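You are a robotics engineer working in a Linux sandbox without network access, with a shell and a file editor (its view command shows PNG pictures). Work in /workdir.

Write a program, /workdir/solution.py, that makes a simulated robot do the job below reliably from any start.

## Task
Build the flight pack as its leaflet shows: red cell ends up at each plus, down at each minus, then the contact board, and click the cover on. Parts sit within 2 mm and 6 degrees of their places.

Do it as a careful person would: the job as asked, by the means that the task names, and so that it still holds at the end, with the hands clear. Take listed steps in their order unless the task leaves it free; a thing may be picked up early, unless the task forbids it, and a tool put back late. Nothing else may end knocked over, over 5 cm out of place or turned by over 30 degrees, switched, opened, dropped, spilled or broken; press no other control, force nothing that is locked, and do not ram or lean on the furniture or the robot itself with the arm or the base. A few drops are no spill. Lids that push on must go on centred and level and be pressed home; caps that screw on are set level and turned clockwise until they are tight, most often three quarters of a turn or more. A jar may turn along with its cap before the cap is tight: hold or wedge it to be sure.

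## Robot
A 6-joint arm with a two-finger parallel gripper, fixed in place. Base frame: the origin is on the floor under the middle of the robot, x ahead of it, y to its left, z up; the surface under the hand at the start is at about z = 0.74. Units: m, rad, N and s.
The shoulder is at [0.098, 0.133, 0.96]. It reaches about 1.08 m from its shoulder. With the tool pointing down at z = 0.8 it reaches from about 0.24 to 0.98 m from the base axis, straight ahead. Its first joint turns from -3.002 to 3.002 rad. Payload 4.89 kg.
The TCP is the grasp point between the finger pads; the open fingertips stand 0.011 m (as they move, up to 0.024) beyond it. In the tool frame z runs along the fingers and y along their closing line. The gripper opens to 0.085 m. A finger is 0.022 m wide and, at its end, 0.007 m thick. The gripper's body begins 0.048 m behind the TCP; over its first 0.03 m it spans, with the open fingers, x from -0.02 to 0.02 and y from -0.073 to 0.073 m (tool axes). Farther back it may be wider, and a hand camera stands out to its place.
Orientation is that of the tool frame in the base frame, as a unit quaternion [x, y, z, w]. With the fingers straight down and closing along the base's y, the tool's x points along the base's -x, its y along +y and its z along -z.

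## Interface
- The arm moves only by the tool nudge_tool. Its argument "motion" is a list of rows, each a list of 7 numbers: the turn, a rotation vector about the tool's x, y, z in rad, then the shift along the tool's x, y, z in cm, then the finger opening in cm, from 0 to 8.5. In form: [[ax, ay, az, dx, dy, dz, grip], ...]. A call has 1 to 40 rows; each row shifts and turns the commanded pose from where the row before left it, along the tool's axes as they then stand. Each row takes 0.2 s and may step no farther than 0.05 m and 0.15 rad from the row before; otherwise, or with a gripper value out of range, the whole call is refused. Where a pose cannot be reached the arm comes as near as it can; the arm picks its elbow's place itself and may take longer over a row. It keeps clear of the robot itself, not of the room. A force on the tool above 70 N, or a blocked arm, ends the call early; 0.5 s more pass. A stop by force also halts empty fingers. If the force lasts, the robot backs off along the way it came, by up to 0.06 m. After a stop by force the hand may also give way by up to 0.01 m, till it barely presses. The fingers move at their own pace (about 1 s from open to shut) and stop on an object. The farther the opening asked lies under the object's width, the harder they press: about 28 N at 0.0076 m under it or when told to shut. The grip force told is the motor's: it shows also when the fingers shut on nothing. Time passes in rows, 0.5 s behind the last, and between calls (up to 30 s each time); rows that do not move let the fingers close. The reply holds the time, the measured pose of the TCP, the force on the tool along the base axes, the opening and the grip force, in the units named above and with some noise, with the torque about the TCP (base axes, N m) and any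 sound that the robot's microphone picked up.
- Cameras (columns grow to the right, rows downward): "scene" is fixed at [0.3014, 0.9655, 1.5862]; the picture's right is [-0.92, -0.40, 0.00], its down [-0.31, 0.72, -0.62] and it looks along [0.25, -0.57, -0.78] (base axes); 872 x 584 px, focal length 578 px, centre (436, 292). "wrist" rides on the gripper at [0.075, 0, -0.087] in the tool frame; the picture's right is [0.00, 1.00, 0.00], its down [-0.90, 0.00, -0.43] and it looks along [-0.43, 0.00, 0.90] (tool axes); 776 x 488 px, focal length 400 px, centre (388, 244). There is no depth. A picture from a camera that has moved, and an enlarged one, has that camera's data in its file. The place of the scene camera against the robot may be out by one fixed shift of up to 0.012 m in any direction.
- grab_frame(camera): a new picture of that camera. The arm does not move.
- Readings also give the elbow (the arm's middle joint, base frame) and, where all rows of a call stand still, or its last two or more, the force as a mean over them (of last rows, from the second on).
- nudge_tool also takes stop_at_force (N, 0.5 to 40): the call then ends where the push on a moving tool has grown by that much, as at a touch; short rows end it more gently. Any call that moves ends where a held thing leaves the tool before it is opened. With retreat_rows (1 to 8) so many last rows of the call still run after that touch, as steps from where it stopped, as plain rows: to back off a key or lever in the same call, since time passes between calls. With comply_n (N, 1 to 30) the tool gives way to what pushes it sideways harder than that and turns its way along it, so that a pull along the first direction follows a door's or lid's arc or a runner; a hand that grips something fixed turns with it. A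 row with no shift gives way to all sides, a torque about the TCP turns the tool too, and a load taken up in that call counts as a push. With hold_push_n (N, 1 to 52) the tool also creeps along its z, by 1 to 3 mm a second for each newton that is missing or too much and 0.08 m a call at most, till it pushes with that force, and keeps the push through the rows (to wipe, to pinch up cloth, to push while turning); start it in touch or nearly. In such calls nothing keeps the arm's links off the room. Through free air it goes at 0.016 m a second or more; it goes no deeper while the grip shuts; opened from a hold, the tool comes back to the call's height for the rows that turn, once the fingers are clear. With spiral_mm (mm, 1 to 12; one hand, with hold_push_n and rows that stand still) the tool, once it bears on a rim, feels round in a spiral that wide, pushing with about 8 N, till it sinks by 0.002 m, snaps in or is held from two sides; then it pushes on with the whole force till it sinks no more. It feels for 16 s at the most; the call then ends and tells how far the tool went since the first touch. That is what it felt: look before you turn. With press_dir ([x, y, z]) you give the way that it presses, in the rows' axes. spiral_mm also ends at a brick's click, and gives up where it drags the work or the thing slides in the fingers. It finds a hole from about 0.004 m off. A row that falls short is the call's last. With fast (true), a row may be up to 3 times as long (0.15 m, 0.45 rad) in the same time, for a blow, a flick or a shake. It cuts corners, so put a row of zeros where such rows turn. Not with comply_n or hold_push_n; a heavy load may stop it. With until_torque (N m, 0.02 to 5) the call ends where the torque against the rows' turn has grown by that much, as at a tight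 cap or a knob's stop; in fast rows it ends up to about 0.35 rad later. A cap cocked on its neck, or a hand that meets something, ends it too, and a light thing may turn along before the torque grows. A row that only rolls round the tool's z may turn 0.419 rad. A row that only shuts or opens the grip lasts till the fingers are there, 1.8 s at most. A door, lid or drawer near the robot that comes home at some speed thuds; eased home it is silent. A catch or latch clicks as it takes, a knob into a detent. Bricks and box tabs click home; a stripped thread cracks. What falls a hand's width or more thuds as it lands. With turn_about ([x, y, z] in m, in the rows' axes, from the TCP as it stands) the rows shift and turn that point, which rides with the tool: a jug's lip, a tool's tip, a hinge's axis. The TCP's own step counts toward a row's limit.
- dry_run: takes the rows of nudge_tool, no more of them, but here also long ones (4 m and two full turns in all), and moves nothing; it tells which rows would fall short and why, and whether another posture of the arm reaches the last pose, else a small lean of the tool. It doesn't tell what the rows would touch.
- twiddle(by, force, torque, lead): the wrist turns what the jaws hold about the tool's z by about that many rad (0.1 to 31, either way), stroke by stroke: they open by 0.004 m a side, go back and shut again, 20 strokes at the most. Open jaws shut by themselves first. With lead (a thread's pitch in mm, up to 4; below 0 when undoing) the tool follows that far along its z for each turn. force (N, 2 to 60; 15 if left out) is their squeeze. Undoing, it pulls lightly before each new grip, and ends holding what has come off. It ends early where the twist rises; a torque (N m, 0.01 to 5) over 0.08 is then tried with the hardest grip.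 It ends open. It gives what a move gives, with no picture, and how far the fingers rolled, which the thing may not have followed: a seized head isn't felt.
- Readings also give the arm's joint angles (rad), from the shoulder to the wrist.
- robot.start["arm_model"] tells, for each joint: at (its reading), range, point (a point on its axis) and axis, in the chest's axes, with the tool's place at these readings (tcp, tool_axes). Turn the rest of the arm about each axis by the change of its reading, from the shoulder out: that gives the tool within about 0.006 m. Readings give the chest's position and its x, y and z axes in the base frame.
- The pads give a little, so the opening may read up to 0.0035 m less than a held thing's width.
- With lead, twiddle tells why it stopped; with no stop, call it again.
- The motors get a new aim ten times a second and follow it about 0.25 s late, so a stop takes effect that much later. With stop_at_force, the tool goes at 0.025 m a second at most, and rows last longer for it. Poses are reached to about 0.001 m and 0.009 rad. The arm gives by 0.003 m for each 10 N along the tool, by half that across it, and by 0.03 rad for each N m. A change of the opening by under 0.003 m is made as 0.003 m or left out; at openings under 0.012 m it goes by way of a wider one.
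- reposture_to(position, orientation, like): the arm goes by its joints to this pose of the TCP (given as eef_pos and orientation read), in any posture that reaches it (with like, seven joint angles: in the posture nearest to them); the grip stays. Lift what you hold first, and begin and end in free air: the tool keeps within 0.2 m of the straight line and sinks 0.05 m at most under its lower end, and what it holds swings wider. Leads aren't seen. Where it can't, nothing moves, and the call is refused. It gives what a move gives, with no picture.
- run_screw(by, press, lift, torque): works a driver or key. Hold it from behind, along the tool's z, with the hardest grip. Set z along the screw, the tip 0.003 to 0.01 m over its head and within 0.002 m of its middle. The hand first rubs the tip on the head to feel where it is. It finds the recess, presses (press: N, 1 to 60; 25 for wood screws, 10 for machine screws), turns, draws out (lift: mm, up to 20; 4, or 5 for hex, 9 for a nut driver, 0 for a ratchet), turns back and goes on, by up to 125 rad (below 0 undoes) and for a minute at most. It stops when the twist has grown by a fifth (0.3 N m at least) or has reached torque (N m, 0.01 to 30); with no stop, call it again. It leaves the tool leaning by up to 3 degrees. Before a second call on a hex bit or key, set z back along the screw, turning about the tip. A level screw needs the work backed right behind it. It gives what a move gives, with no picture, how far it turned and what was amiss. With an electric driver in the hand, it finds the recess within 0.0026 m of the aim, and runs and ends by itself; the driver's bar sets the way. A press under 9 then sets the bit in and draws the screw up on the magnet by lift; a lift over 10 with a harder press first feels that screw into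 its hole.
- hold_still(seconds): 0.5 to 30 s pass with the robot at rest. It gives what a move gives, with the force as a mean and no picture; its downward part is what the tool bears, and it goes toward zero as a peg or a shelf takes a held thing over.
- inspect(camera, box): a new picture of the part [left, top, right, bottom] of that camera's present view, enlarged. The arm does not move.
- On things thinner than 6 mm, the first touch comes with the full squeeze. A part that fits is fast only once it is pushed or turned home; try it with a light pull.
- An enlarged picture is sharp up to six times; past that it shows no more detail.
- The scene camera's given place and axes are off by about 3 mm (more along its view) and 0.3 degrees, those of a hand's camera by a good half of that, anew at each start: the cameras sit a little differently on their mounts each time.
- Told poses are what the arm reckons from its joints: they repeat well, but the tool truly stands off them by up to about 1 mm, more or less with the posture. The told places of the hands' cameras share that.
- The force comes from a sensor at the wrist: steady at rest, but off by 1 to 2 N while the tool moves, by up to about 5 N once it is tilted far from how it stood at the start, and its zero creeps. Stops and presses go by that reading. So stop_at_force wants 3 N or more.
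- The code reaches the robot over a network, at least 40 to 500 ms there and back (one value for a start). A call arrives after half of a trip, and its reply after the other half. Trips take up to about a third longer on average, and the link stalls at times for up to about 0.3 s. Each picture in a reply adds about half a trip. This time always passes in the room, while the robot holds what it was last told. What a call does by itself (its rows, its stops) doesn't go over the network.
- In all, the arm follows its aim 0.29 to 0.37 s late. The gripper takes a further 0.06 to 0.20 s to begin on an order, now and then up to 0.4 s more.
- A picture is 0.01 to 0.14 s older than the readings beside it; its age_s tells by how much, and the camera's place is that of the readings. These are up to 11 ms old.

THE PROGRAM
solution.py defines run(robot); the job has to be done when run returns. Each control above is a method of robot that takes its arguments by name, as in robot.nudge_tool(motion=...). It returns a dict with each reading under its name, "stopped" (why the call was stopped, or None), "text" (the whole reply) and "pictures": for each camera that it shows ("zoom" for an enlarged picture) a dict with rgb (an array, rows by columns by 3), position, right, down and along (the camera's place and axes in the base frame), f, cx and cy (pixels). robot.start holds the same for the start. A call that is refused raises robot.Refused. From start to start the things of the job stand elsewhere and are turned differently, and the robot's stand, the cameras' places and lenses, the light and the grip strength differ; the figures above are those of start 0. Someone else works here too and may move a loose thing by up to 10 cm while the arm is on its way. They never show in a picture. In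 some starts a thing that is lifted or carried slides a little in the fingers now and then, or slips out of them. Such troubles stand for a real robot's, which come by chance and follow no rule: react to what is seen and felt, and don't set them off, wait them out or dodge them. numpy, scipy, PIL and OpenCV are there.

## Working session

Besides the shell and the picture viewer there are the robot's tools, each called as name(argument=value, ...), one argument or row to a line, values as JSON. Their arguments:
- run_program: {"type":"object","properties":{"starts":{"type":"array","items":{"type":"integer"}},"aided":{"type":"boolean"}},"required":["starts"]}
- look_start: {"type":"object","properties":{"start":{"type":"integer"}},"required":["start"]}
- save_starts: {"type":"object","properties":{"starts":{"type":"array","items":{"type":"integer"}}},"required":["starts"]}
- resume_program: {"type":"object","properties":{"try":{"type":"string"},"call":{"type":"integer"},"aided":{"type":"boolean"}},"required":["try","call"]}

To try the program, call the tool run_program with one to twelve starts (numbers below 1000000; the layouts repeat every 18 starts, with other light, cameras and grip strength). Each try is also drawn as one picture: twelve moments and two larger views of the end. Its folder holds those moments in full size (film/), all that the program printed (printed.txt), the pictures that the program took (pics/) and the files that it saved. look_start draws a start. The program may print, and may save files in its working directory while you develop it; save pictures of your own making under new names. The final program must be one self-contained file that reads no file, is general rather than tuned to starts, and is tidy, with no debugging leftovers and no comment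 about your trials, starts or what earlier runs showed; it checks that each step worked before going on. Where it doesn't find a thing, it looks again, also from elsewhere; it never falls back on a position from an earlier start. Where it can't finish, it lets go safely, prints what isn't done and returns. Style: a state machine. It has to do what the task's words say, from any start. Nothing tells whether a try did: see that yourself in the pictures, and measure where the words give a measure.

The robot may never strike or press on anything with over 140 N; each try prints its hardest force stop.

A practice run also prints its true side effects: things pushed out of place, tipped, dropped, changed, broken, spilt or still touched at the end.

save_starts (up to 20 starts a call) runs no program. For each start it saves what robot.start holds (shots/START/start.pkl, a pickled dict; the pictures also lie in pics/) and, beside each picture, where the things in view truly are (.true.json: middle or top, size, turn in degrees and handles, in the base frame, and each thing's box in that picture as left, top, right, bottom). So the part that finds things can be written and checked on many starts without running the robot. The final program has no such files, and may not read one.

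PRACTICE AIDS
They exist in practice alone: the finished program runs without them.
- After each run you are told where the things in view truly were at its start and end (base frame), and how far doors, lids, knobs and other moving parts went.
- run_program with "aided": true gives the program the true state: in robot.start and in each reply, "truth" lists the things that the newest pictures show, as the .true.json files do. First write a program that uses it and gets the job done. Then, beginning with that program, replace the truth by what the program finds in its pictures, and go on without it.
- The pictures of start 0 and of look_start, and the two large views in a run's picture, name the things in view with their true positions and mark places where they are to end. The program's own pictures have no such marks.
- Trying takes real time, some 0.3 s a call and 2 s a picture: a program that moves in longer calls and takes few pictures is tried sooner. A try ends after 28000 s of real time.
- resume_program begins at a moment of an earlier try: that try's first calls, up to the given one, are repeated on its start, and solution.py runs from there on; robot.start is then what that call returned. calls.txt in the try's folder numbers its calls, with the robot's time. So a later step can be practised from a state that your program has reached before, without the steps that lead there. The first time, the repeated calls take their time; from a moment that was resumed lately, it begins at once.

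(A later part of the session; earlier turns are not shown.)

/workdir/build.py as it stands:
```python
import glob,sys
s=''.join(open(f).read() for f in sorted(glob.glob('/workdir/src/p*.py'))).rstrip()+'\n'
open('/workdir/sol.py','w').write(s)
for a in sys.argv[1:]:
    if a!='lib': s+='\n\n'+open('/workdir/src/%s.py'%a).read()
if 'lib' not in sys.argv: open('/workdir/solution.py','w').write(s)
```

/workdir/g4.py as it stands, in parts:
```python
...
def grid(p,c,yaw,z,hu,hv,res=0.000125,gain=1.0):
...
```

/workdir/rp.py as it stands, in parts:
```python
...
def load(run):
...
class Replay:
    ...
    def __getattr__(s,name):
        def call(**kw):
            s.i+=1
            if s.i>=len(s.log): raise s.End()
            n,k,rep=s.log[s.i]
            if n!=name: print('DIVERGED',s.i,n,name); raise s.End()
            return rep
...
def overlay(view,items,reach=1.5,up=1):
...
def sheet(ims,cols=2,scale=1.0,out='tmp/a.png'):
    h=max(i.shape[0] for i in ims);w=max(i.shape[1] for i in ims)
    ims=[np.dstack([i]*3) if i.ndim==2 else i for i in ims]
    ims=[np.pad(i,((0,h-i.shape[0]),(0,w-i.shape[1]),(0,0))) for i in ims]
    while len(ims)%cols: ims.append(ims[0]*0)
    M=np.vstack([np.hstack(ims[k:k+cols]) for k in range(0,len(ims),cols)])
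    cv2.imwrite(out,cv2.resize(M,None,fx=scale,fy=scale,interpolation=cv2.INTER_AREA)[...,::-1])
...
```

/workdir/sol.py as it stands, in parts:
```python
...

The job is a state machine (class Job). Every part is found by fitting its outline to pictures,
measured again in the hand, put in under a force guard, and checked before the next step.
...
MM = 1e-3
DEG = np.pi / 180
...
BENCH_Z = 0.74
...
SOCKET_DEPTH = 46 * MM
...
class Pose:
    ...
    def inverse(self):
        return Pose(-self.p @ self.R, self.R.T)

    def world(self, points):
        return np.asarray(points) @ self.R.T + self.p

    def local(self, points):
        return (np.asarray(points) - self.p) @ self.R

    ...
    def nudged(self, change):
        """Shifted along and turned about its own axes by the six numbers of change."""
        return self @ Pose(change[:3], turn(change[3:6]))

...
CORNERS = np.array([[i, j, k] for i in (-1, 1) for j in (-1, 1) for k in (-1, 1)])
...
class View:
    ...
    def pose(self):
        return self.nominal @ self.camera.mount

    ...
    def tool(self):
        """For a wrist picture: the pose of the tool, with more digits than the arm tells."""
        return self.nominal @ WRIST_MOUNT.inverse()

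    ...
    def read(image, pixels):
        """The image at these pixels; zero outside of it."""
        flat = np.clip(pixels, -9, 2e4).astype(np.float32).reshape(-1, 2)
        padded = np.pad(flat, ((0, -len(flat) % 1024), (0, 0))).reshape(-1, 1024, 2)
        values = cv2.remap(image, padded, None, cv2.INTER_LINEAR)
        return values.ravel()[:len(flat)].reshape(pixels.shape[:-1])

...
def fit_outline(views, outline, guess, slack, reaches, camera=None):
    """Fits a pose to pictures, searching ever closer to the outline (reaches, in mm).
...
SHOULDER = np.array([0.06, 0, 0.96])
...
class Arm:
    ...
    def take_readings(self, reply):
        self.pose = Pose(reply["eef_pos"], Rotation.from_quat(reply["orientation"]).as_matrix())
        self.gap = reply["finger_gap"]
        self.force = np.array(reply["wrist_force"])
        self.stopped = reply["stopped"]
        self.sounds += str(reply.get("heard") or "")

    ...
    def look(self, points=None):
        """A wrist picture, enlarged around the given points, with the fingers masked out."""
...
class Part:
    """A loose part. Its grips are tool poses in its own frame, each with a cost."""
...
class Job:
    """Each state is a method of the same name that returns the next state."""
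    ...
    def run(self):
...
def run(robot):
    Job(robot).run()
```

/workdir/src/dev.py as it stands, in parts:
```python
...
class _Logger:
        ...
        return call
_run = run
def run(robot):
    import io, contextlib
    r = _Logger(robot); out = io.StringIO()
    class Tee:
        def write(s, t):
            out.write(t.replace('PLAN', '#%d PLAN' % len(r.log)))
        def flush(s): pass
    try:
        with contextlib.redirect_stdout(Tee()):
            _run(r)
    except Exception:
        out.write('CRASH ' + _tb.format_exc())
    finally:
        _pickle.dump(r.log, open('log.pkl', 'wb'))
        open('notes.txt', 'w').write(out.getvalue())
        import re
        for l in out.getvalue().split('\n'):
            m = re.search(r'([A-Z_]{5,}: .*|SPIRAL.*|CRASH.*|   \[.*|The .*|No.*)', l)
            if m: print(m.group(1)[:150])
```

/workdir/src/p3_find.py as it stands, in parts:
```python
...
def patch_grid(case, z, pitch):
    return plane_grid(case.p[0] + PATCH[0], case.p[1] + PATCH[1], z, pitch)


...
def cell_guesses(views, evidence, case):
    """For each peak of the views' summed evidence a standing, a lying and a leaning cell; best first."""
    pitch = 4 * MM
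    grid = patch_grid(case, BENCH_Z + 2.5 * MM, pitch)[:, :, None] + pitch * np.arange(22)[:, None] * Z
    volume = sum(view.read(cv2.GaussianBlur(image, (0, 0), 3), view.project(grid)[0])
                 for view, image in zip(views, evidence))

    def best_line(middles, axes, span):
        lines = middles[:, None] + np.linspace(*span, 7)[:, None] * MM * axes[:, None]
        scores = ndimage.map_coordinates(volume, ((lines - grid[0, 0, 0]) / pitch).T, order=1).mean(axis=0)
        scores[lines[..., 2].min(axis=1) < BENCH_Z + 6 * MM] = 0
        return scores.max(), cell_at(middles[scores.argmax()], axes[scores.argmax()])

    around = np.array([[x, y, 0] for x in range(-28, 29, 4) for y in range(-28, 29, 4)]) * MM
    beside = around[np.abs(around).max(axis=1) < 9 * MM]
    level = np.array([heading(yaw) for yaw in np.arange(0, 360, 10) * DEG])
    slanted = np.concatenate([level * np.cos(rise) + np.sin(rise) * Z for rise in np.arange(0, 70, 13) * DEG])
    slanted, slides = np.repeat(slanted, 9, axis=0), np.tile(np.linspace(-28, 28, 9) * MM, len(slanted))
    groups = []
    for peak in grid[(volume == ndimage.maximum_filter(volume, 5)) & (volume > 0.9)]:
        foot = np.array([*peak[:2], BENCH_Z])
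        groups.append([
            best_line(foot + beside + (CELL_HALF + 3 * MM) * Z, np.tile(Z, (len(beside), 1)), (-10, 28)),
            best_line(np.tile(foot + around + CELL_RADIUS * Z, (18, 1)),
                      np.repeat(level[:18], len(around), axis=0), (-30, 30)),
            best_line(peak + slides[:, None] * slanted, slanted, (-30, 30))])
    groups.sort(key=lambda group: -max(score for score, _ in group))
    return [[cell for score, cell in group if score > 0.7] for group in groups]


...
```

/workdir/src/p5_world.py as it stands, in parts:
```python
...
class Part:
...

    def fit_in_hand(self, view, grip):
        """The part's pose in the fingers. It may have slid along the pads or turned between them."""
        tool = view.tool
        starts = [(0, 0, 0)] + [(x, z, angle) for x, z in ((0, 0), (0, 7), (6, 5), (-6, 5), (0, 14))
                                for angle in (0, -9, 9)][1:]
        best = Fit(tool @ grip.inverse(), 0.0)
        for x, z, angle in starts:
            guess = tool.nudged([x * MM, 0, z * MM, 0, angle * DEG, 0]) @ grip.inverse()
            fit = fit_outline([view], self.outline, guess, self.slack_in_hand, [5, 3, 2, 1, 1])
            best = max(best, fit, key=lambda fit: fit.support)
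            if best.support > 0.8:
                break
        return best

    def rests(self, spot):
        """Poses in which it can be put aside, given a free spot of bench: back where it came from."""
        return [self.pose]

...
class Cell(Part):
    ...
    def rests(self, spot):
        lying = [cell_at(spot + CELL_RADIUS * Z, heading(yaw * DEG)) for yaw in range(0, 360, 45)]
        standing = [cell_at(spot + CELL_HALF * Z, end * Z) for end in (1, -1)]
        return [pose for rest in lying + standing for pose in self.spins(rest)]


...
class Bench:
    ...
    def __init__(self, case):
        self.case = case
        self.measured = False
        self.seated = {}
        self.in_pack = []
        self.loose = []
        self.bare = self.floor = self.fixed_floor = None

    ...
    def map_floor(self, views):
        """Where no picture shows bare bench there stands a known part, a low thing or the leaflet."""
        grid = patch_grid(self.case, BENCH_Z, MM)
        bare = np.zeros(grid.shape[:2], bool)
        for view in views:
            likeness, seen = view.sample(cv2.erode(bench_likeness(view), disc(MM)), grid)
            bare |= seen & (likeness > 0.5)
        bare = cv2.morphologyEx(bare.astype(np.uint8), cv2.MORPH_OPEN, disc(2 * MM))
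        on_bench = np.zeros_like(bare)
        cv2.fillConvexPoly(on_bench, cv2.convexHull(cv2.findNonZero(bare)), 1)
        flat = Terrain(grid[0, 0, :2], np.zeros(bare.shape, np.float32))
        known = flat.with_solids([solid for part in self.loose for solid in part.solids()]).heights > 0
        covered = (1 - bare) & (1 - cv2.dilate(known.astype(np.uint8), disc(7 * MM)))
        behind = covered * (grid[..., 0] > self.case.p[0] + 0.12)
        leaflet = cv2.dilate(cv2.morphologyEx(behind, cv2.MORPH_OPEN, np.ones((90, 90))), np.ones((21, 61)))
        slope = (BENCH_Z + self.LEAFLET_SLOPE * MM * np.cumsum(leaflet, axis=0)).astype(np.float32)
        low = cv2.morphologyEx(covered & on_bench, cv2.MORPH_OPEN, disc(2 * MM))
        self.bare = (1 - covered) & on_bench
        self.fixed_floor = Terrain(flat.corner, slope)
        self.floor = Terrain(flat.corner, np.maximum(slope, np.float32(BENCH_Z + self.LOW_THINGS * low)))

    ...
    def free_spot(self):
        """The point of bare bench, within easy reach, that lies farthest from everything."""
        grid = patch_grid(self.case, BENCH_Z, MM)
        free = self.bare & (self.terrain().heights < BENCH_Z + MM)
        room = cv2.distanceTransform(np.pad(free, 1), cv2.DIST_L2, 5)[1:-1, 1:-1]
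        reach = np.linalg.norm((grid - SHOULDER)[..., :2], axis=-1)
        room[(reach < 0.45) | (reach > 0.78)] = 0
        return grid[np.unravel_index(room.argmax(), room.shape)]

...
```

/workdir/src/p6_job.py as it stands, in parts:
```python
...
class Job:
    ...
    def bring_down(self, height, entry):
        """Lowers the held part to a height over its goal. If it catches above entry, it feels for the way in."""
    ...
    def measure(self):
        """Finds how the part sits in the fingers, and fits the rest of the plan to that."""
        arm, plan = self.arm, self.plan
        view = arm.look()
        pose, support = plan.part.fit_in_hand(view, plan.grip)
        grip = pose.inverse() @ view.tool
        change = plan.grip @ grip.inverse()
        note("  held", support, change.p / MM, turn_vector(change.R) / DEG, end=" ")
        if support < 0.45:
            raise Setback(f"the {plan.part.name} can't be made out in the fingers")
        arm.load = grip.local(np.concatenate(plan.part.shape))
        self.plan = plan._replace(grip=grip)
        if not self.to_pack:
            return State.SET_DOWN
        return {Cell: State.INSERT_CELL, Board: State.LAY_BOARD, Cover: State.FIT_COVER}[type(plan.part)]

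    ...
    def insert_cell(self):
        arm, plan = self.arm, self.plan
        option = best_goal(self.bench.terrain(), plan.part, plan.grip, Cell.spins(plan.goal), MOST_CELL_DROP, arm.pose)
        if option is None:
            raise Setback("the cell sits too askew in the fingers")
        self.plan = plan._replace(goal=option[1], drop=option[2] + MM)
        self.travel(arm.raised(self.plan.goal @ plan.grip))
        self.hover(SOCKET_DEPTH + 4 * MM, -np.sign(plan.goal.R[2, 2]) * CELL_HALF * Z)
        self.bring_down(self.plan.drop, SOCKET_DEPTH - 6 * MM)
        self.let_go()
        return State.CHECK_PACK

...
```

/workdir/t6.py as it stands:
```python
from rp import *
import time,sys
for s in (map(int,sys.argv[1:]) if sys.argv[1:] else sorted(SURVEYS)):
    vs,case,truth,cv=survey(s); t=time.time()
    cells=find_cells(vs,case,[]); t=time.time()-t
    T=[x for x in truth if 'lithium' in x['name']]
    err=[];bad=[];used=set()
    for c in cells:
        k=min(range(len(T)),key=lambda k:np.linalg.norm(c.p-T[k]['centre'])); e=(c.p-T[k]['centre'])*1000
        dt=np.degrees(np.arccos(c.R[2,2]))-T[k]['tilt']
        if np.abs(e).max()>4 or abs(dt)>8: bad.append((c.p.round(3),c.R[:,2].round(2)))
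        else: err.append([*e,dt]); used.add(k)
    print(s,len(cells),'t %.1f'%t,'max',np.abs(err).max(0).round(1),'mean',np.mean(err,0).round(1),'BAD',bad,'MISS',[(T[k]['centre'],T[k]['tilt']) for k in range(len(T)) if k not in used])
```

run_program(
  starts=[1,5,7],
  aided=true,
)

```text
start 1: the program ran to its end; ended at 518 s after 238 calls; force stops 0; side effects: none; picture: runs/015_start1/film.png
truly, at the start (base frame, m): purple lithium cell middle [0.436, 0.603, 0.775], turned 58.0 degrees; purple lithium cell middle [0.451, 0.185, 0.775], turned 177.0 degrees; purple lithium cell middle [0.542, 0.655, 0.781], turned -10.0 degrees; purple lithium cell middle [0.532, 0.602, 0.781], turned -10.0 degrees; purple lithium cell middle [0.579, 0.716, 0.781], turned 112.0 degrees; purple lithium cell middle [0.652, 0.652, 0.753], turned -115.0 degrees; purple lithium cell middle [0.51, 0.251, 0.781], turned 0.0 degrees; purple lithium cell middle [0.564, 0.251, 0.781], turned 0.0 degrees; purple lithium cell middle [0.511, 0.514, 0.775], turned -21.0 degrees; purple lithium cell middle [0.532, 0.311, 0.775], turned 132.0 degrees; purple lithium cell middle [0.51, 0.143, 0.781], turned 0.0 degrees; purple lithium cell middle [0.564, 0.143, 0.781], turned 0.0 degrees; green contact board middle [0.724, 0.533, 0.759], turned 82.0 degrees; pack cover middle [0.696, 0.231, 0.767], turned -98.0 degrees; green cell stand middle [0.537, 0.197, 0.752], turned -90.0 degrees; green signal lead middle [0.652, 0.04, 0.743]
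truly, at the end (base frame, m): pack cover middle [0.597, 0.41, 0.807], turned -90.0 degrees; cell case middle [0.597, 0.41, 0.782], turned -90.0 degrees; contact board rest middle [0.687, 0.562, 0.748], turned -94.0 degrees; flight pack leaflet middle [0.91, 0.485, 0.873], turned -99.0 degrees; green cell stand middle [0.537, 0.197, 0.752], turned -90.0 degrees; white cell stand middle [0.568, 0.65, 0.752], turned -100.0 degrees; green signal plug middle [0.761, 0.062, 0.746], turned -90.0 degrees; green signal lead middle [0.652, 0.04, 0.743]
None True True [0.722 0.534 0.754] [ 0.49  -0.064  0.869] 2.9 0.0 [-0.098  0.009 -0.995]
None True True [0.696 0.231 0.794] [ 0.015 -0.005  1.   ] 0.014 0.0 [-0.015  0.005 -1.   ]
   [234 nudge_tool] None | snap
The pack is built.

start 5: the program ran to its end; ended at 297 s after 147 calls; force stops 0; side effects: none; picture: runs/015_start5/film.png
truly, at the start (base frame, m): purple lithium cell middle [0.523, 0.741, 0.75], turned -159.0 degrees; purple lithium cell middle [0.5, 0.193, 0.775], turned 98.0 degrees; purple lithium cell middle [0.53, 0.624, 0.781], turned -19.0 degrees; purple lithium cell middle [0.513, 0.573, 0.781], turned -19.0 degrees; purple lithium cell middle [0.544, 0.756, 0.775], turned 3.0 degrees; purple lithium cell middle [0.66, 0.717, 0.775], turned -172.0 degrees; purple lithium cell middle [0.56, 0.251, 0.781], turned 0.0 degrees; purple lithium cell middle [0.614, 0.251, 0.781], turned 0.0 degrees; purple lithium cell middle [0.679, 0.591, 0.775], turned -23.0 degrees; purple lithium cell middle [0.67, 0.155, 0.775], turned 2.0 degrees; purple lithium cell middle [0.56, 0.143, 0.781], turned 0.0 degrees; purple lithium cell middle [0.614, 0.143, 0.781], turned 0.0 degrees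; green contact board middle [0.772, 0.581, 0.764], turned 81.0 degrees; pack cover middle [0.749, 0.366, 0.767], turned 75.0 degrees; green cell stand middle [0.587, 0.197, 0.752], turned -90.0 degrees; green signal lead middle [0.702, 0.04, 0.743]
truly, at the end (base frame, m): purple lithium cell middle [0.523, 0.741, 0.75], turned -159.0 degrees; purple lithium cell middle [0.634, 0.422, 0.779], turned 83.0 degrees; purple lithium cell middle [0.659, 0.397, 0.779], turned -15.0 degrees; purple lithium cell middle [0.635, 0.397, 0.779], turned -19.0 degrees; purple lithium cell middle [0.635, 0.373, 0.779], turned 3.0 degrees; purple lithium cell middle [0.659, 0.422, 0.779], turned -157.0 degrees; purple lithium cell middle [0.659, 0.447, 0.779], turned 0.0 degrees; purple lithium cell middle [0.634, 0.447, 0.779], turned 0.0 degrees; purple lithium cell middle [0.635, 0.471, 0.779], turned -24.0 degrees; purple lithium cell middle [0.659, 0.471, 0.779], turned 5.0 degrees; purple lithium cell middle [0.56, 0.143, 0.781], turned 0.0 degrees; purple lithium cell middle [0.614, 0.143, 0.781], turned 0.0 degrees; green contact board middle [0.772, 0.581, 0.764], turned 81.0 degrees; pack cover middle [0.749, 0.366, 0.767], turned 75.0 degrees; cell case middle [0.647, 0.41, 0.782], turned -90.0 degrees; contact board rest middle [0.75, 0.57, 0.748], turned -95.0 degrees
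CRASH Traceback (most recent call last):

start 7: the program ran to its end; ended at 764 s after 355 calls; force stops 0; side effects: none; picture: runs/015_start7/film.png
truly, at the start (base frame, m): purple lithium cell middle [0.658, 0.644, 0.751], turned -71.0 degrees; purple lithium cell middle [0.558, 0.034, 0.775], turned 125.0 degrees; purple lithium cell middle [0.47, 0.562, 0.781], turned 10.0 degrees; purple lithium cell middle [0.48, 0.508, 0.781], turned 10.0 degrees; purple lithium cell middle [0.644, 0.609, 0.775], turned 3.0 degrees; purple lithium cell middle [0.573, 0.626, 0.75], turned -89.0 degrees; purple lithium cell middle [0.469, 0.275, 0.781], turned 2.0 degrees; purple lithium cell middle [0.523, 0.277, 0.781], turned 2.0 degrees; purple lithium cell middle [0.601, 0.52, 0.775], turned 148.0 degrees; purple lithium cell middle [0.525, 0.223, 0.781], turned 2.0 degrees; purple lithium cell middle [0.473, 0.167, 0.781], turned 2.0 degrees; purple lithium cell middle [0.527, 0.169, 0.781], turned 2.0 degrees; green contact board middle [0.707, 0.438, 0.764], turned 84.0 degrees; pack cover middle [0.697, 0.202, 0.767], turned -87.0 degrees
truly, at the end (base frame, m): purple lithium cell middle [0.585, 0.323, 0.779], turned -108.0 degrees; purple lithium cell middle [0.609, 0.372, 0.779], turned 122.0 degrees; purple lithium cell middle [0.47, 0.562, 0.781], turned 10.0 degrees; purple lithium cell middle [0.585, 0.348, 0.779], turned 11.0 degrees; purple lithium cell middle [0.584, 0.372, 0.779], turned 11.0 degrees; purple lithium cell middle [0.618, 0.316, 0.825], turned 33.0 degrees; purple lithium cell middle [0.609, 0.396, 0.779], turned 3.0 degrees; purple lithium cell middle [0.585, 0.397, 0.779], turned 2.0 degrees; purple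 lithium cell middle [0.61, 0.422, 0.779], turned 143.0 degrees; purple lithium cell middle [0.585, 0.422, 0.779], turned 2.0 degrees; purple lithium cell middle [0.473, 0.167, 0.781], turned 2.0 degrees; purple lithium cell middle [0.609, 0.348, 0.779], turned 3.0 degrees; green contact board middle [0.707, 0.438, 0.764], turned 84.0 degrees; pack cover middle [0.697, 0.202, 0.767], turned -87.0 degrees; green signal plug middle [0.761, 0.012, 0.746], turned -90.0 degrees; green signal lead middle [0.652, -0.01, 0.743]
   [90 nudge_tool] stopped in row 4: the held thing left the tool; the commanded pose is now the measured one | None
CARRY: the cell is not in the fingers
   [181 nudge_tool] stopped in row 5: the held thing left the tool; the commanded pose is now the measured one | None
CARRY: the cell is not in the fingers
   [208 nudge_tool] stopped in row 7: the held thing left the tool; the commanded pose is now the measured one | thud
CARRY: the cell is not in the fingers
   [247 nudge_tool] stopped in row 5: the held thing left the tool; the commanded pose is now the measured one | None
CARRY: the cell is not in the fingers
No cell was found that the hand can take.
Not done: 3 of the cells, the contact board, the cover.
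```

```bash
cd /workdir; cat runs/015_start1/notes.txt | tail -32 | cut -c1-220; echo ======; tail -22 runs/015_start5/notes.txt | cut -c1-200
```

```text
  close 0.955 [ 0.442 -0.127 -0.044] grip 20.7 [ 0.2 -1.1  0.2]
  held 0.833 [ 0.244  0.067 -0.101] [ 0.007  0.821 -0.   ] hover [ 0.1  0.5 50.6] lowered 1.2 1.0 [ 0.2 -1.1 -0.9]
case [596.6 410. ] 9
#147 PLAN cell 9 False True [0.651 0.652 0.754] [ 0.994  0.035 -0.1  ] 3.3 0.0 [ 0.161  0.006 -0.987]
  close 0.91 [ 0.61  -0.284 -0.395] grip 20.7 [ 0.  -0.7  0.9]
  held 0.64 [ 3.4  0.2 -1.1] [-0.2  9.1  0. ] set down 1.3 [-0.4  1.3  0.8]
#159 PLAN cell 9 True True [0.827 0.143 0.75 ] [-0.5   -0.866  0.   ] 3.9 0.013 [ 0.354  0.612 -0.707]
  close 0.769 [-0.081 -0.091  0.   ] grip 20.3 [ 2.2 -3.5  0.2]
  held 0.8 [ 0.412 -0.036 -0.637] [-0.1 -1.2 -0. ] hover [ 0.4 -0.3 50. ] lowered 14.2 14.4 [ 0.7  0.1 -2.1]
  socket 10 0.0 0.562
case [596.6 409.7] 10
#175 PLAN cell 10 True True [0.564 0.143 0.782] [-0. -0. -1.] 0.001 0.0 [ 0.  0. -1.]
  close 0.688 [ 0.406 -0.591 -0.091] grip 20.7 [-0.3 -0.3  0.4]
  held 0.581 [-0.252  0.01   0.406] [-0.06   0.346  0.   ] hover [ 0.2  0.  49.4] lowered 1.7 1.0 [-0.9  0.1 -0.5]
case [596.5 409.9] 11
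#188 PLAN cell 11 True True [0.51  0.143 0.782] [-0. -0. -1.] 0.317 0.021 [ 0.  0. -1.]
  close 0.729 [ 0.478 -0.192 -0.113] grip 20.7 [-0.4 -0.5  0.3]
  held 0.613 [-0.127  0.01  -0.125] [-0.166  0.38   0.   ] hover [-0.1 -0.3 49.7] lowered 22.2 21.8 [-0.6 -0.3 -0.6]
case [596.5 409.9] 12
#202 PLAN contact board None True True [0.722 0.534 0.754] [ 0.49  -0.064  0.869] 2.9 0.0 [-0.098  0.009 -0.995]
  close 0.911 [-0.069 -0.22   0.119] grip 49.9 [-0.2 -0.3  0.6]
  held 0.915 [-0.205  0.103  0.101] [1.9 0.2 0.2] hover [-0.4  0.4 15. ] lowered -0.074 -3.0 [-0.8  0.1 -0.6]
contact board 0.931 [-0.155  0.231 -0.342] [1.1 0.2 0.3]
#218 PLAN cover None True True [0.696 0.231 0.794] [ 0.015 -0.005  1.   ] 0.014 0.0 [-0.015  0.005 -1.   ]
  close 0.985 [ 0.159 -0.283 -0.059] grip 58.1 [-0.8 -0.2 -0.1]
  held 0.964 [-0.377  0.357  0.587] [ 0.034  0.029 -0.102] hover [ 0.1  0.5 46.8] lowered 2.0 -3.0 [-0.6 -0.2  0.7]
cover 0.986 [-0.1 -0.1  1.8] [-0.447  0.002  0.043]

   [234 nudge_tool] None | snap
pressed -0.556 [-6.2 -3.1 39.3] snap
cover 0.993 [-0.26   0.432  0.768] [-0.31   0.035  0.016]
The pack is built.
======
CRASH Traceback (most recent call last):
  File "solution.py", line 1633, in run
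    _run(r)
    ~~~~^^^
  File "solution.py", line 1603, in run
    Job(robot).run()
    ~~~~~~~~~~~~~~^^
  File "solution.py", line 1212, in run
    state = getattr(self, state.name.lower())()
  File "solution.py", line 1436, in choose
    plans = [plan for plan in (planner(part, low_things) for part in parts) if plan]
                              ^^^^^^^^^^^^^^^^^^^^^^^^^^^^^^^^^^^^^^^^^^^^^
  File "solution.py", line 1436, in <genexpr>
    plans = [plan for plan in (planner(part, low_things) for part in parts) if plan]
                               ~~~~~~~^^^^^^^^^^^^^^^^^^
  File "solution.py", line 1411, in plan_to_lay_down
    spot = self.bench.free_spot() + CELL_RADIUS * Z
           ~~~~~~~~~~~~~~~~~~~~^^
  File "solution.py", line 1100, in free_spot
    room[(reach < 0.45) | (reach > 0.78)] = 0
    ~~~~^^^^^^^^^^^^^^^^^^^^^^^^^^^^^^^^^
IndexError: boolean index did not match indexed array along axis 0; size of axis is 620 but size of corresponding boolean axis is 621
```

```bash
cd /workdir && cat runs/015_start7/notes.txt | cut -c1-200
```

```text
case [596.6 359.8 790. ] 0.885
survey 12 2 True True
#25 PLAN cell 0 True True [0.524 0.223 0.78 ] [0. 0. 1.] 0.0 0.0 [ 0.  0. -1.]
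  close 0.841 [ 0.369  0.058 -0.028] grip 20.9 [-0.6  0.   1.1]
  held 0.85 [ 0.217 -0.021  0.757] [ 0.077  0.692 -0.   ] hover [ 0.3  0.5 50. ] lowered 0.28 1.0 [-0.6  0.   0.3]
case [596.8 360.2] 1
#41 PLAN cell 1 True True [0.601 0.52  0.774] [0. 0. 1.] 0.316 0.021 [ 0.  0. -1.]
  close 0.818 [0.422 0.301 0.051] grip 20.9 [-0.3 -0.4  0.9]
  held 0.925 [-0.068 -0.154  0.547] [-0.105  0.034  0.   ] hover [-0.3  0.3 49.6] lowered 23.8 23.0 [ 0.1 -0.3  0.6]
case [597.  359.6] 2
#56 PLAN cell 2 True True [0.523 0.277 0.782] [-0. -0. -1.] 0.0 0.0 [ 0.  0. -1.]
  close 0.688 [ 0.261 -0.255 -0.05 ] grip 20.9 [0.1 0.1 0.7]
  held 0.719 [ 0.032 -0.011 -0.541] [-0.082  0.28   0.   ] hover [-0.2  0.7 49.9] lowered 1.5 1.0 [-0.2  0.   0. ]
case [596.5 359.8] 3
#72 PLAN cell 3 True True [0.468 0.275 0.782] [-0. -0. -1.] 0.316 0.021 [ 0.  0. -1.]
  close 0.708 [ 0.424  0.033 -0.088] grip 20.9 [-0.2 -0.1  0.8]
  held 0.667 [ 0.283 -0.029 -0.446] [ 0.097 -0.786  0.   ] hover [-0.2 -0.5 50.2] lowered 21.9 21.9 [-0.9  0.  -0.3]
case [596.6 360.1] 4
#85 PLAN cell 4 True True [0.643 0.609 0.775] [0. 0. 1.] 0.0 0.0 [ 0.  0. -1.]
  close 0.886 [0.297 0.391 0.088] grip 20.9 [-0.1 -0.4  0.4]

   [90 nudge_tool] stopped in row 4: the held thing left the tool; the commanded pose is now the measured one | None
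CARRY: the cell is not in the fingers
case [596.9 359.5] 4
survey 8 2 True True
#110 PLAN cell 4 True True [0.644 0.61  0.775] [0. 0. 1.] 0.0 0.0 [ 0.  0. -1.]
  close 0.864 [ 0.415 -0.029  0.081] grip 20.5 [-0.8  0.   0.7]
  held 0.85 [-0.35   0.025  0.09 ] [-0.058 -0.106 -0.   ] hover [-0.  -0.1 50.3] lowered 1.3 1.0 [-0.3  0.6 -0.4]
case [596.9 359.9] 5
#123 PLAN cell 5 True True [0.557 0.034 0.775] [0. 0. 1.] 0.316 0.021 [ 0.  0. -1.]
  close 0.909 [ 0.602  0.369 -0.027] grip 20.5 [-0.8  0.2  0.7]
  held 0.81 [ 0.466 -0.004  0.498] [-0.024  0.414  0.   ] hover [ 0.3  0.1 49.7] lowered 21.4 20.7 [-0.9  0.  -0.6]
case [596.9 359.9] 6
#136 PLAN cell 6 True True [0.479 0.508 0.783] [-0. -0. -1.] 0.0 0.0 [ 0.  0. -1.]
  close 0.792 [ 0.43  -0.439 -0.107] grip 20.9 [-0.4 -0.2  0.6]
  held 0.636 [-0.251  0.157  0.109] [-0.099  0.851  0.   ] hover [-0.2  0.2 49.8] lowered 4.1 1.0 [-0.8 -0.2  0.7]
case [596.8 359.7] 7
#149 PLAN cell 7 True True [0.526 0.169 0.782] [-0. -0. -1.] 0.316 0.021 [ 0.  0. -1.]
  close 0.708 [ 0.494 -0.56  -0.14 ] grip 20.9 [-0.8 -0.3  0.6]
  held 0.75 [-0.618  0.052 -0.27 ] [-0.046  0.71   0.   ] hover [-0.   0.3 49.9] lowered 22.8 22.8 [-0.7 -0.4 -0.4]
case [596.8 359.8] 8
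#162 PLAN cell 8 False True [0.573 0.626 0.75 ] [ 1.     0.027 -0.   ] 0.238 0.0 [-0. -0. -1.]
  close 0.721 [-0.072 -0.54   0.   ] grip 20.5 [-0.3 -0.4  0. ]
  held 0.917 [ 0.07   0.082 -0.331] [-0.1   -0.928 -0.   ] set down 0.735 [-0.3  0.3  0.7]
#174 PLAN cell 8 True True [0.835 0.083 0.75 ] [-0.5   -0.866  0.   ] 3.8 0.009 [ 0.354  0.612 -0.707]
  close 0.692 [-0.8 -2.3  0. ] grip 20.5 [-0.7 -1.2  2.1]

   [181 nudge_tool] stopped in row 5: the held thing left the tool; the commanded pose is now the measured one | None
CARRY: the cell is not in the fingers
case [596.6 360. ] 8
survey 4 2 True True
#201 PLAN cell 8 False True [0.656 0.644 0.75 ] [ 0.944  0.331 -0.   ] 0.28 0.0 [-0. -0. -1.]
  close 0.769 [1.8 0.3 0. ] grip 20.5 [-0.4 -0.3  0.5]

   [208 nudge_tool] stopped in row 7: the held thing left the tool; the commanded pose is now the measured one | thud
CARRY: the cell is not in the fingers
case [596.8 359.5] 8
survey 4 2 True True
#228 PLAN cell 8 False True [0.619 0.61  0.75 ] [ 0.948  0.317 -0.   ] 0.282 0.0 [-0. -0. -1.]
  close 0.875 [ 1.5 -0.   0. ] grip 20.9 [-0.6 -0.4  0.7]
  held 0.775 [ 0.478  0.316 -0.229] [ 0.018 -0.125  0.   ] set down -0.278 [-0.4 -0.6  0.1]
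#240 PLAN cell 8 True True [0.507 0.057 0.75 ] [0.866 0.5   0.   ] 3.7 0.009 [-0.612 -0.354 -0.707]
  close 0.731 [ 1.7 -2.4  0. ] grip 20.5 [-0.4 -0.4 -0.6]

   [247 nudge_tool] stopped in row 5: the held thing left the tool; the commanded pose is now the measured one | None
CARRY: the cell is not in the fingers
  socket 0 0.667 0.0
  socket 1 0.633 0.0
case [596.8 360.1] 8
survey 4 2 True True
#267 PLAN cell 8 True True [0.488 0.086 0.748] [ 0.841  0.541 -0.014] 4.9 0.006 [-0.492 -0.317 -0.811]
  close 0.837 [-0.4  0.2  2.4] grip 20.9 [-0.5 -0.3 -0.2]
  held 0.719 [ 0.383 -0.2    0.404] [-0.  -1.5 -0. ] hover [-0.2 -0.2 49.6] lowered 8.8 8.7 [-0.7 -1.9  0.7]
case [596.7 359.5] 9
survey 3 1 True True
#298 PLAN cell 9 True False [0.838 0.082 0.748] [-0.568 -0.82   0.074] 3.6 0.013 [ 0.372  0.536 -0.758]
  close 0.76 [-1.6  2.9  2.1] #302 PLAN cell 9 True False [0.837 0.084 0.75 ] [-0.498 -0.867  0.   ] 3.9 0.013 [ 0.352  0.613 -0.707]
  close 0.692 [-0.138 -0.637  0.   ] grip 20.5 [-1.2 -1.1  1.8]
  held 0.622 [10.6 -0.1 -6.3] [-0.374 -0.903 -0.   ] hover [-0.   0.1 50.4] lowered 40.0 1.0 [-0.2 -0.5  1. ]
  socket 9 0.0 0.0
  socket 10 0.0 0.562
case [596.8 359.6] 9
survey 2 0 True True
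survey 2 0 True True
survey 2 0 True True
No cell was found that the hand can take.
Not done: 3 of the cells, the contact board, the cover.
```

View /workdir/runs/015_start7/film.png

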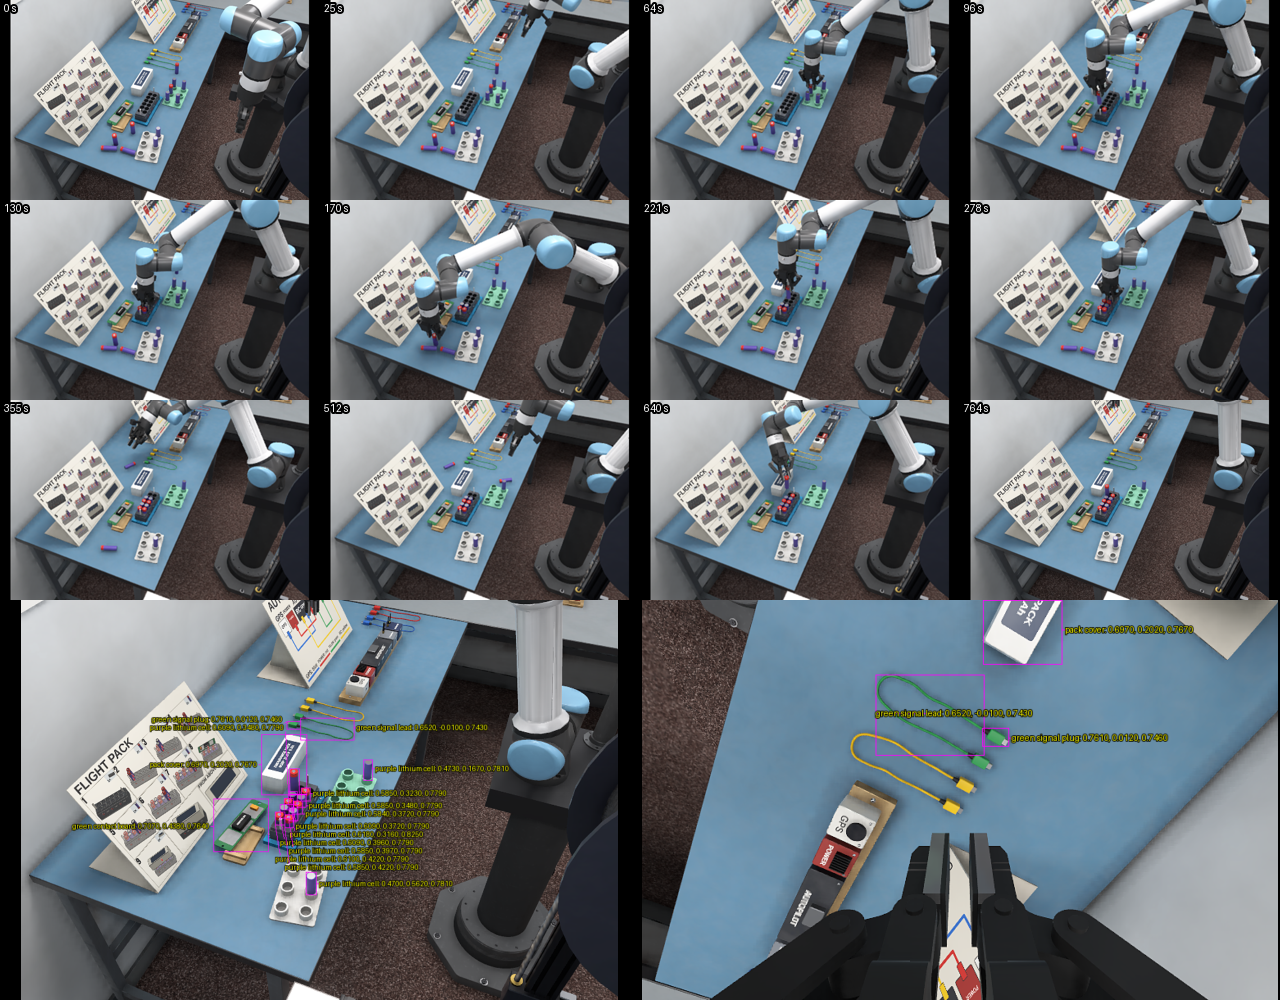

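```bash
cd /workdir && cat > dbg.py <<'EOF'
"""replay a logged run through the present sol.py up to a call; returns the job"""
from rp import *
import io,contextlib,sys
def replay(run,upto,quiet=True,hook=None):
    r=Replay(run); r.log=r.log[:upto+1]; job=Job(r)
    if hook: hook(job,r)
    out=io.StringIO()
    try:
        with contextlib.redirect_stdout(out if quiet else sys.stdout): job.run()
    except Replay.End: pass
    if 'DIVERGED' in out.getvalue(): print(out.getvalue()[-600:])
    return job,r
def calls(run,a,b):
    for i,(n,k,rep) in enumerate(load(run)):
        if a<=i<=b: print(i,n,len(k.get('motion',[])),{x:y for x,y in k.items() if x!='motion'},rep.get('eef_pos'),rep.get('finger_gap'),rep.get('wrist_force'),(rep.get('stopped') or '')[:50],[p['file'][-22:] for p in rep['pictures'].values()])
EOF
python3 -c "
from dbg import *
calls('015_start7',300,318)
log=load('015_start7')
for i in range(300,318):
    if log[i][2]['pictures']: print(i,[t for t in log[i][2]['truth'] if 'lithium' in t['name']][:12] if i>305 and i<312 else '')
" | cut -c1-1800
```

```text
300 nudge_tool 9 {} [0.8631, 0.0284, 0.8562] 0.0349 [-0.4, -0.7, 0.1]  []
301 grab_frame 0 {'camera': 'wrist'} None None None  ['rt7/pics/344_wrist.png']
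302 nudge_tool 9 {} [0.7783, 0.0838, 0.8587] 0.0349 [-0.3, -0.4, 0.0]  []
303 grab_frame 0 {'camera': 'wrist'} None None None  ['rt7/pics/346_wrist.png']
304 nudge_tool 9 {} [0.8653, 0.034, 0.8585] 0.0349 [-0.6, -1.0, 0.2]  []
305 grab_frame 0 {'camera': 'wrist'} None None None  ['rt7/pics/348_wrist.png']
306 nudge_tool 13 {} [0.8199, 0.0562, 0.8903] 0.0349 [-0.2, -1.8, 1.4]  []
307 nudge_tool 25 {'stop_at_force': 6.0} [0.8197, 0.0565, 0.7665] 0.0349 [-1.1, -1.4, 1.6]  []
308 nudge_tool 1 {} [0.8197, 0.0565, 0.7665] 0.0205 [-1.2, -1.1, 1.8]  []
309 nudge_tool 40 {} [0.6493, 0.2753, 0.9061] 0.0205 [-0.5, -1.1, -0.5]  []
310 nudge_tool 6 {} [0.6207, 0.3122, 0.9048] 0.0205 [-0.3, -0.9, -0.5]  []
311 grab_frame 0 {'camera': 'wrist'} None None None  ['rt7/pics/354_wrist.png']
312 nudge_tool 3 {} [0.6281, 0.3048, 0.9132] 0.0205 [-0.6, -0.9, -0.3]  []
313 nudge_tool 4 {} [0.6279, 0.3051, 0.8682] 0.0205 [-0.9, -0.2, -0.3]  []
314 nudge_tool 10 {'stop_at_force': 6.0} [0.6281, 0.3053, 0.8578] 0.0205 [-0.2, -0.5, 1.0] stopped in row 4: the force on the tool changed by []
315 nudge_tool 1 {} [0.6281, 0.3053, 0.8578] 0.0277 [-0.4, -0.7, 0.4]  []
316 nudge_tool 34 {} [0.6236, 0.3595, 0.9075] 0.0277 [-0.4, -0.3, -0.4]  []
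317 inspect 0 {'camera': 'wrist', 'box': [79, 45, 700, 293]} None None None  ['art7/pics/361_zoom.png']
318 nudge_tool 13 {} [0.4246, 0.0488, 1.0468] 0.0 [-0.1, -0.1, 0.7]  []
301 
303 
305 
311 [{'name': 'purple lithium cell', 'centre': [0.585, 0.323, 0.779], 'size': [0.021, 0.021, 0.07], 'yaw': -108.0, 'tilt': 0, 'foot_top_z': [0.744, 0.814]}, {'name': 'purple lithium cell', 'centre': [0.609, 0.372, 0.779], 'size': [0.021, 0.021, 0.07], 'yaw': 122.0, 'tilt': 0, 'foot_top_z': [0.744, 0.814]}, {'name': 'purple lithium cell', 'centre': [0.47, 0.562, 0.781], 'size': [0.021, 0.021, 0.07], 'yaw': 10.0, 'tilt': 180, 'foot_top_z': [0.746, 0.816]}, {'name': 'purple lithium cell', 'centre': [0.585, 0.348, 0.779], 'size': [0.021, 0.021, 0.07], 'yaw': 11.0, 'tilt': 180, 'foot_top_z': [0.744, 0.814]}, {'name': 'purple lithium cell', 'centre': [0.584, 0.372, 0.779], 'size': [0.021, 0.021, 0.07], 'yaw': 11.0, 'tilt': 0, 'foot_top_z': [0.744, 0.814]}, {'name': 'purple lithium cell', 'centre': [0.61, 0.324, 0.872], 'size': [0.021, 0.021, 0.07], 'yaw': 33.0, 'tilt': 0, 'foot_top_z': [0.837, 0.907]}, {'name': 'purple lithium cell', 'centre': [0.609, 0.396, 0.779], 'size': [0.021, 0.021, 0.07], 'yaw': 3.0, 'tilt': 180, 'foot_top_z': [0.744, 0.814]}, {'name': 'purple lithium cell', 'centre': [0.585, 0.397, 0.779], 'size': [0.021, 0.021, 0.07], 'yaw': 2.0, 'tilt': 180, 'foot_top_z': [0.744, 0.814]}, {'name': 'purple lithium cell', 'centre': [0.61, 0.422, 0.779], 'size': [0.021, 0.021, 0.07], 'yaw': 143.0, 'tilt': 0, 'foot_top_z': [0.744, 0.814]}, {'name': 'purple lithium cell', 'centre': [0.585, 0.422, 0.779], 'size': [0.021, 0.021, 0.07], 'yaw': 2.0, 'tilt': 0, 'foot_top_z': [0.744, 0.814]}, {'name': 'purple lithium cell', 'centre': [0.473, 0.167, 0.781], 'size': [0.021, 0.021, 0.07], 'yaw':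 2.0, 'tilt': 180, 'foot_top_z': [0.746, 0.816]}, {'name': 'purple lithium cell', 'centre': [0.609, 0.348, 0.779], 'size': [0.021, 0.021, 0.07], 'yaw': 3.0, 'tilt': 180, 'foot_top_z': [0.7
317 
```

```bash
cd /workdir && cat > t11.py <<'EOF'
from dbg import *
import sol
seen=[]
orig=Part.fit_in_hand
def fih(self,view,grip):
    seen.append((self,view,grip)); return orig(self,view,grip)
Part.fit_in_hand=fih
job,r=replay(sys.argv[1],int(sys.argv[2]))
ims=[]
for part,view,grip in seen[-int(sys.argv[3]):]:
    g=view.tool@grip.inverse()
    f0=fit_outline([view],part.outline,g,part.slack_in_hand,[5,3,2,1,1]); f=orig(part,view,grip)
    print(f0.support,f.support,g.local(f0.pose.p)/MM,g.local(f.pose.p)/MM)
    for p in (f0.pose,f.pose): ims.append(overlay(view,[(part.outline,p)],1,2)[200:976,400:1150])
sheet(ims,4,0.6)
EOF
time python3 t11.py 015_start7 312 2
```

```text
0.71875 0.71875 [ 0.38305431 -0.19968933  0.40417249] [ 0.38305431 -0.19968933  0.40417249]
0.5714285714285714 0.6216216216216216 [ 0.68773805 -0.58455289 -0.03986401] [10.60803279 -0.14008293 -6.33283256]
real	1m46.735s
user	1m44.314s
sys	0m1.224s
```

View /workdir/tmp/a.png

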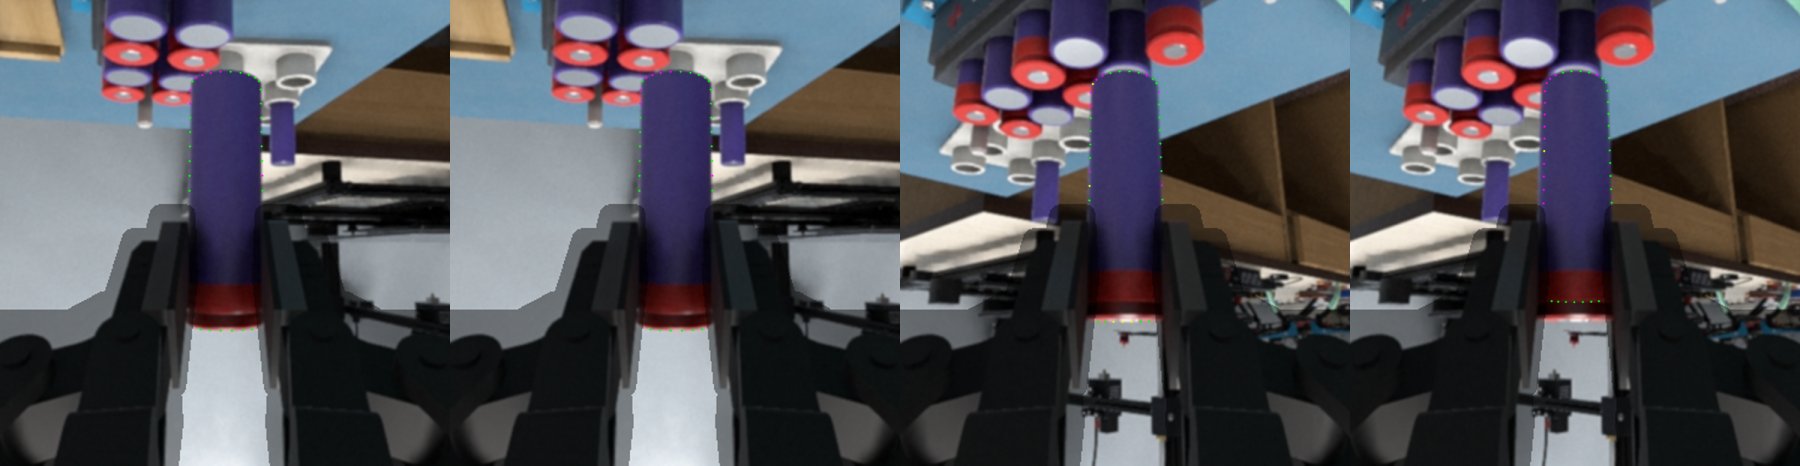

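```bash
cd /workdir
python3 - <<'EOF'
p='src/p5_world.py'; s=open(p).read()
s=s.replace("self.bare = self.floor = self.fixed_floor = None","self.grid = self.bare = self.floor = self.fixed_floor = None")
s=s.replace('''        grid = patch_grid(self.case, BENCH_Z, MM)
        bare = np.zeros''','''        self.grid = grid = patch_grid(self.case, BENCH_Z, MM)
        bare = np.zeros''')
s=s.replace('''        grid = patch_grid(self.case, BENCH_Z, MM)
        free = ''','''        free = ''')
s=s.replace("reach = np.linalg.norm((grid - SHOULDER)[..., :2], axis=-1)","reach = np.linalg.norm((self.grid - SHOULDER)[..., :2], axis=-1)")
s=s.replace("return grid[np.unravel_index(room.argmax(), room.shape)]","return self.grid[np.unravel_index(room.argmax(), room.shape)]")
old=s[s.index("    def fit_in_hand"):s.index("    def rests(self, spot):")]
new='''    def fit_in_hand(self, view, grip):
        """The part's pose in the fingers. A slide or a turn between the pads has to fit clearly better."""
        def fit_from(x, z, angle):
            guess = view.tool.nudged([x * MM, 0, z * MM, 0, angle * DEG, 0]) @ grip.inverse()
            return fit_outline([view], self.outline, guess, self.slack_in_hand, [5, 3, 2, 1, 1])

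        as_taken = fit_from(0, 0, 0)
        if as_taken.support > 0.8:
            return as_taken
        slid = max((fit_from(x, z, angle) for x, z in ((0, 0), (0, 7), (6, 5), (-6, 5), (0, 14))
                    for angle in (0, -9, 9)), key=lambda fit: fit.support)
        return slid if slid.support > as_taken.support + 0.15 else as_taken

'''
s=s.replace(old,new); open(p,'w').write(s)

p='src/p3_find.py'; s=open(p).read()
s=s.replace("pitch * np.arange(22)[:, None] * Z","pitch * np.arange(29)[:, None] * Z")
s=s.replace("for rise in np.arange(0, 70, 13) * DEG])","for rise in np.linspace(0, 90, 8) * DEG])")
open(p,'w').write(s)

p='src/p6_job.py'; s=open(p).read()
s=s.replace("self.bring_down(self.plan.drop, SOCKET_DEPTH - 6 * MM)","self.bring_down(self.plan.drop, max(self.plan.drop + 3 * MM, 28 * MM))")
s=s.replace('''        view = arm.look()
        pose, support = plan.part.fit_in_hand''','''        view = arm.look(arm.pose.world(arm.load * 1.25))
        pose, support = plan.part.fit_in_hand''')
open(p,'w').write(s)

s=open('src/dev.py').read()
s=s.replace('''_run = run
''','''_events = []
def _pr(p): return (p.p, p.R)
def _hook(r):
    def truth_note(part, pose):
        truth = next((rep['truth'] for _, _, rep in reversed(r.log) if rep.get('truth') and 'wrist' in rep['pictures'] or 'zoom' in rep['pictures'] and rep.get('truth')), None)
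        if not truth: return
        key = {'cell': 'lithium', 'contact board': 'green contact', 'cover': 'cover'}[part.name]
        mid = pose.world({'cell': 0 * Z, 'contact board': 3.3 * MM * Z, 'cover': -27 * MM * Z}[part.name])
        ts = [t for t in truth if key in t['name']]
        if ts:
            t = min(ts, key=lambda t: np.linalg.norm(mid - t['centre']))
            print('<err', np.round((mid - t['centre']) / MM, 1), 'tilt', round(np.degrees(np.arccos(np.clip(pose.R[2, 2], -1, 1))), 1), t.get('tilt'), end='> ')
    fih = Part.fit_in_hand
    def fit_in_hand(self, view, grip):
        f = fih(self, view, grip); c = view.camera
        _events.append(('held', len(r.log) - 1, type(self).__name__, _pr(grip), _pr(f.pose), f.support, _pr(c.mount), c.told_shift, c.told_turn))
        truth_note(self, f.pose)
        return f
    Part.fit_in_hand = fit_in_hand
    g = Job.grasp
    def grasp(self):
        truth_note(self.plan.part, self.plan.part.pose); return g(self)
    Job.grasp = grasp
    sv = Job.survey
    def survey(self):
        first = len(r.log); c = self.arm.camera; seated = dict(self.bench.seated); case = self.bench.case
        try: return sv(self)
        finally: _events.append(('survey', first, len(r.log), _pr(case), seated, bool(self.bench.in_pack), _pr(c.mount), c.told_shift, c.told_turn))
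    Job.survey = survey
_run = run
''')
s=s.replace("    class Tee:","    _hook(r)\n    class Tee:")
s=s.replace("        open('notes.txt'","        _pickle.dump(_events, open('events.pkl', 'wb'))\n        open('notes.txt'")
s=s.replace("The .*|No.*)","The .*|Not done.*|No [a-z].*|.*Error.*)")
open('src/dev.py','w').write(s)
EOF
python3 build.py dev; python3 t6.py 2>&1 | tail -20
```

```text
0 12 t 3.9 max [1.3 0.8 1.6 0. ] mean [-0.5  0.2  0.7  0. ] BAD [] MISS []
1 12 t 3.4 max [1.1 0.5 1.8 0.7] mean [-0.6  0.1  0.9  0.1] BAD [] MISS []
2 12 t 3.1 max [1.4 1.2 1.2 0. ] mean [0.9 0.6 0.2 0. ] BAD [] MISS []
3 12 t 4.9 max [2.  0.9 2.4 0. ] mean [-0.3 -0.2  0.4  0. ] BAD [] MISS []
5 12 t 3.2 max [1.3 1.2 1.7 0. ] mean [-0.9 -0.4  0.9  0. ] BAD [] MISS []
6 12 t 3.1 max [2.  1.2 1.6 0. ] mean [-1.2  0.4  0.8  0. ] BAD [] MISS []
7 12 t 3.5 max [0.8 0.8 2.1 0. ] mean [-0.3  0.1  0.2  0. ] BAD [] MISS []
8 12 t 3.3 max [0.7 1.1 1.9 0. ] mean [0.1 0.8 1.2 0. ] BAD [] MISS []
9 12 t 3.2 max [1.2 0.8 1.6 0. ] mean [-0.7  0.1  0.6  0. ] BAD [] MISS []
10 11 t 3.2 max [0.5 0.9 2.  0. ] mean [-0.1  0.4  0.6  0. ] BAD [] MISS [([0.507, 0.01, 0.781], 180)]
11 12 t 4.1 max [1.2 1.7 1.7 0. ] mean [ 0.3 -0.6  0.2  0. ] BAD [] MISS []
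12 12 t 3.1 max [1.6 1.9 1.9 0. ] mean [-0.6 -1.3  0.2  0. ] BAD [] MISS []
13 12 t 4.4 max [0.7 1.  2.2 0. ] mean [0.2 0.5 1.1 0. ] BAD [] MISS []
14 12 t 3.1 max [1.6 1.3 1.9 0. ] mean [ 0.9 -0.8  0.7  0. ] BAD [] MISS []
15 12 t 3.9 max [1.1 0.6 2.  0. ] mean [-0.1 -0.   0.9  0. ] BAD [] MISS []
16 12 t 3.8 max [0.9 1.3 1.8 0.9] mean [ 0.3  0.8  0.7 -0.1] BAD [] MISS []
17 12 t 3.2 max [0.8 1.  1.2 0. ] mean [-0.1  0.5  0.2  0. ] BAD [] MISS []
```

```bash
cd /workdir && python3 - <<'EOF'
p='src/p6_job.py'; s=open(p).read()
s=s.replace("view = arm.look(arm.pose.world(arm.load * 1.25))","view = arm.look(arm.pose.world(np.concatenate([arm.load + 12 * MM * corner for corner in CORNERS])))")
open(p,'w').write(s)
EOF
python3 build.py dev
```

```text
(no output)
```

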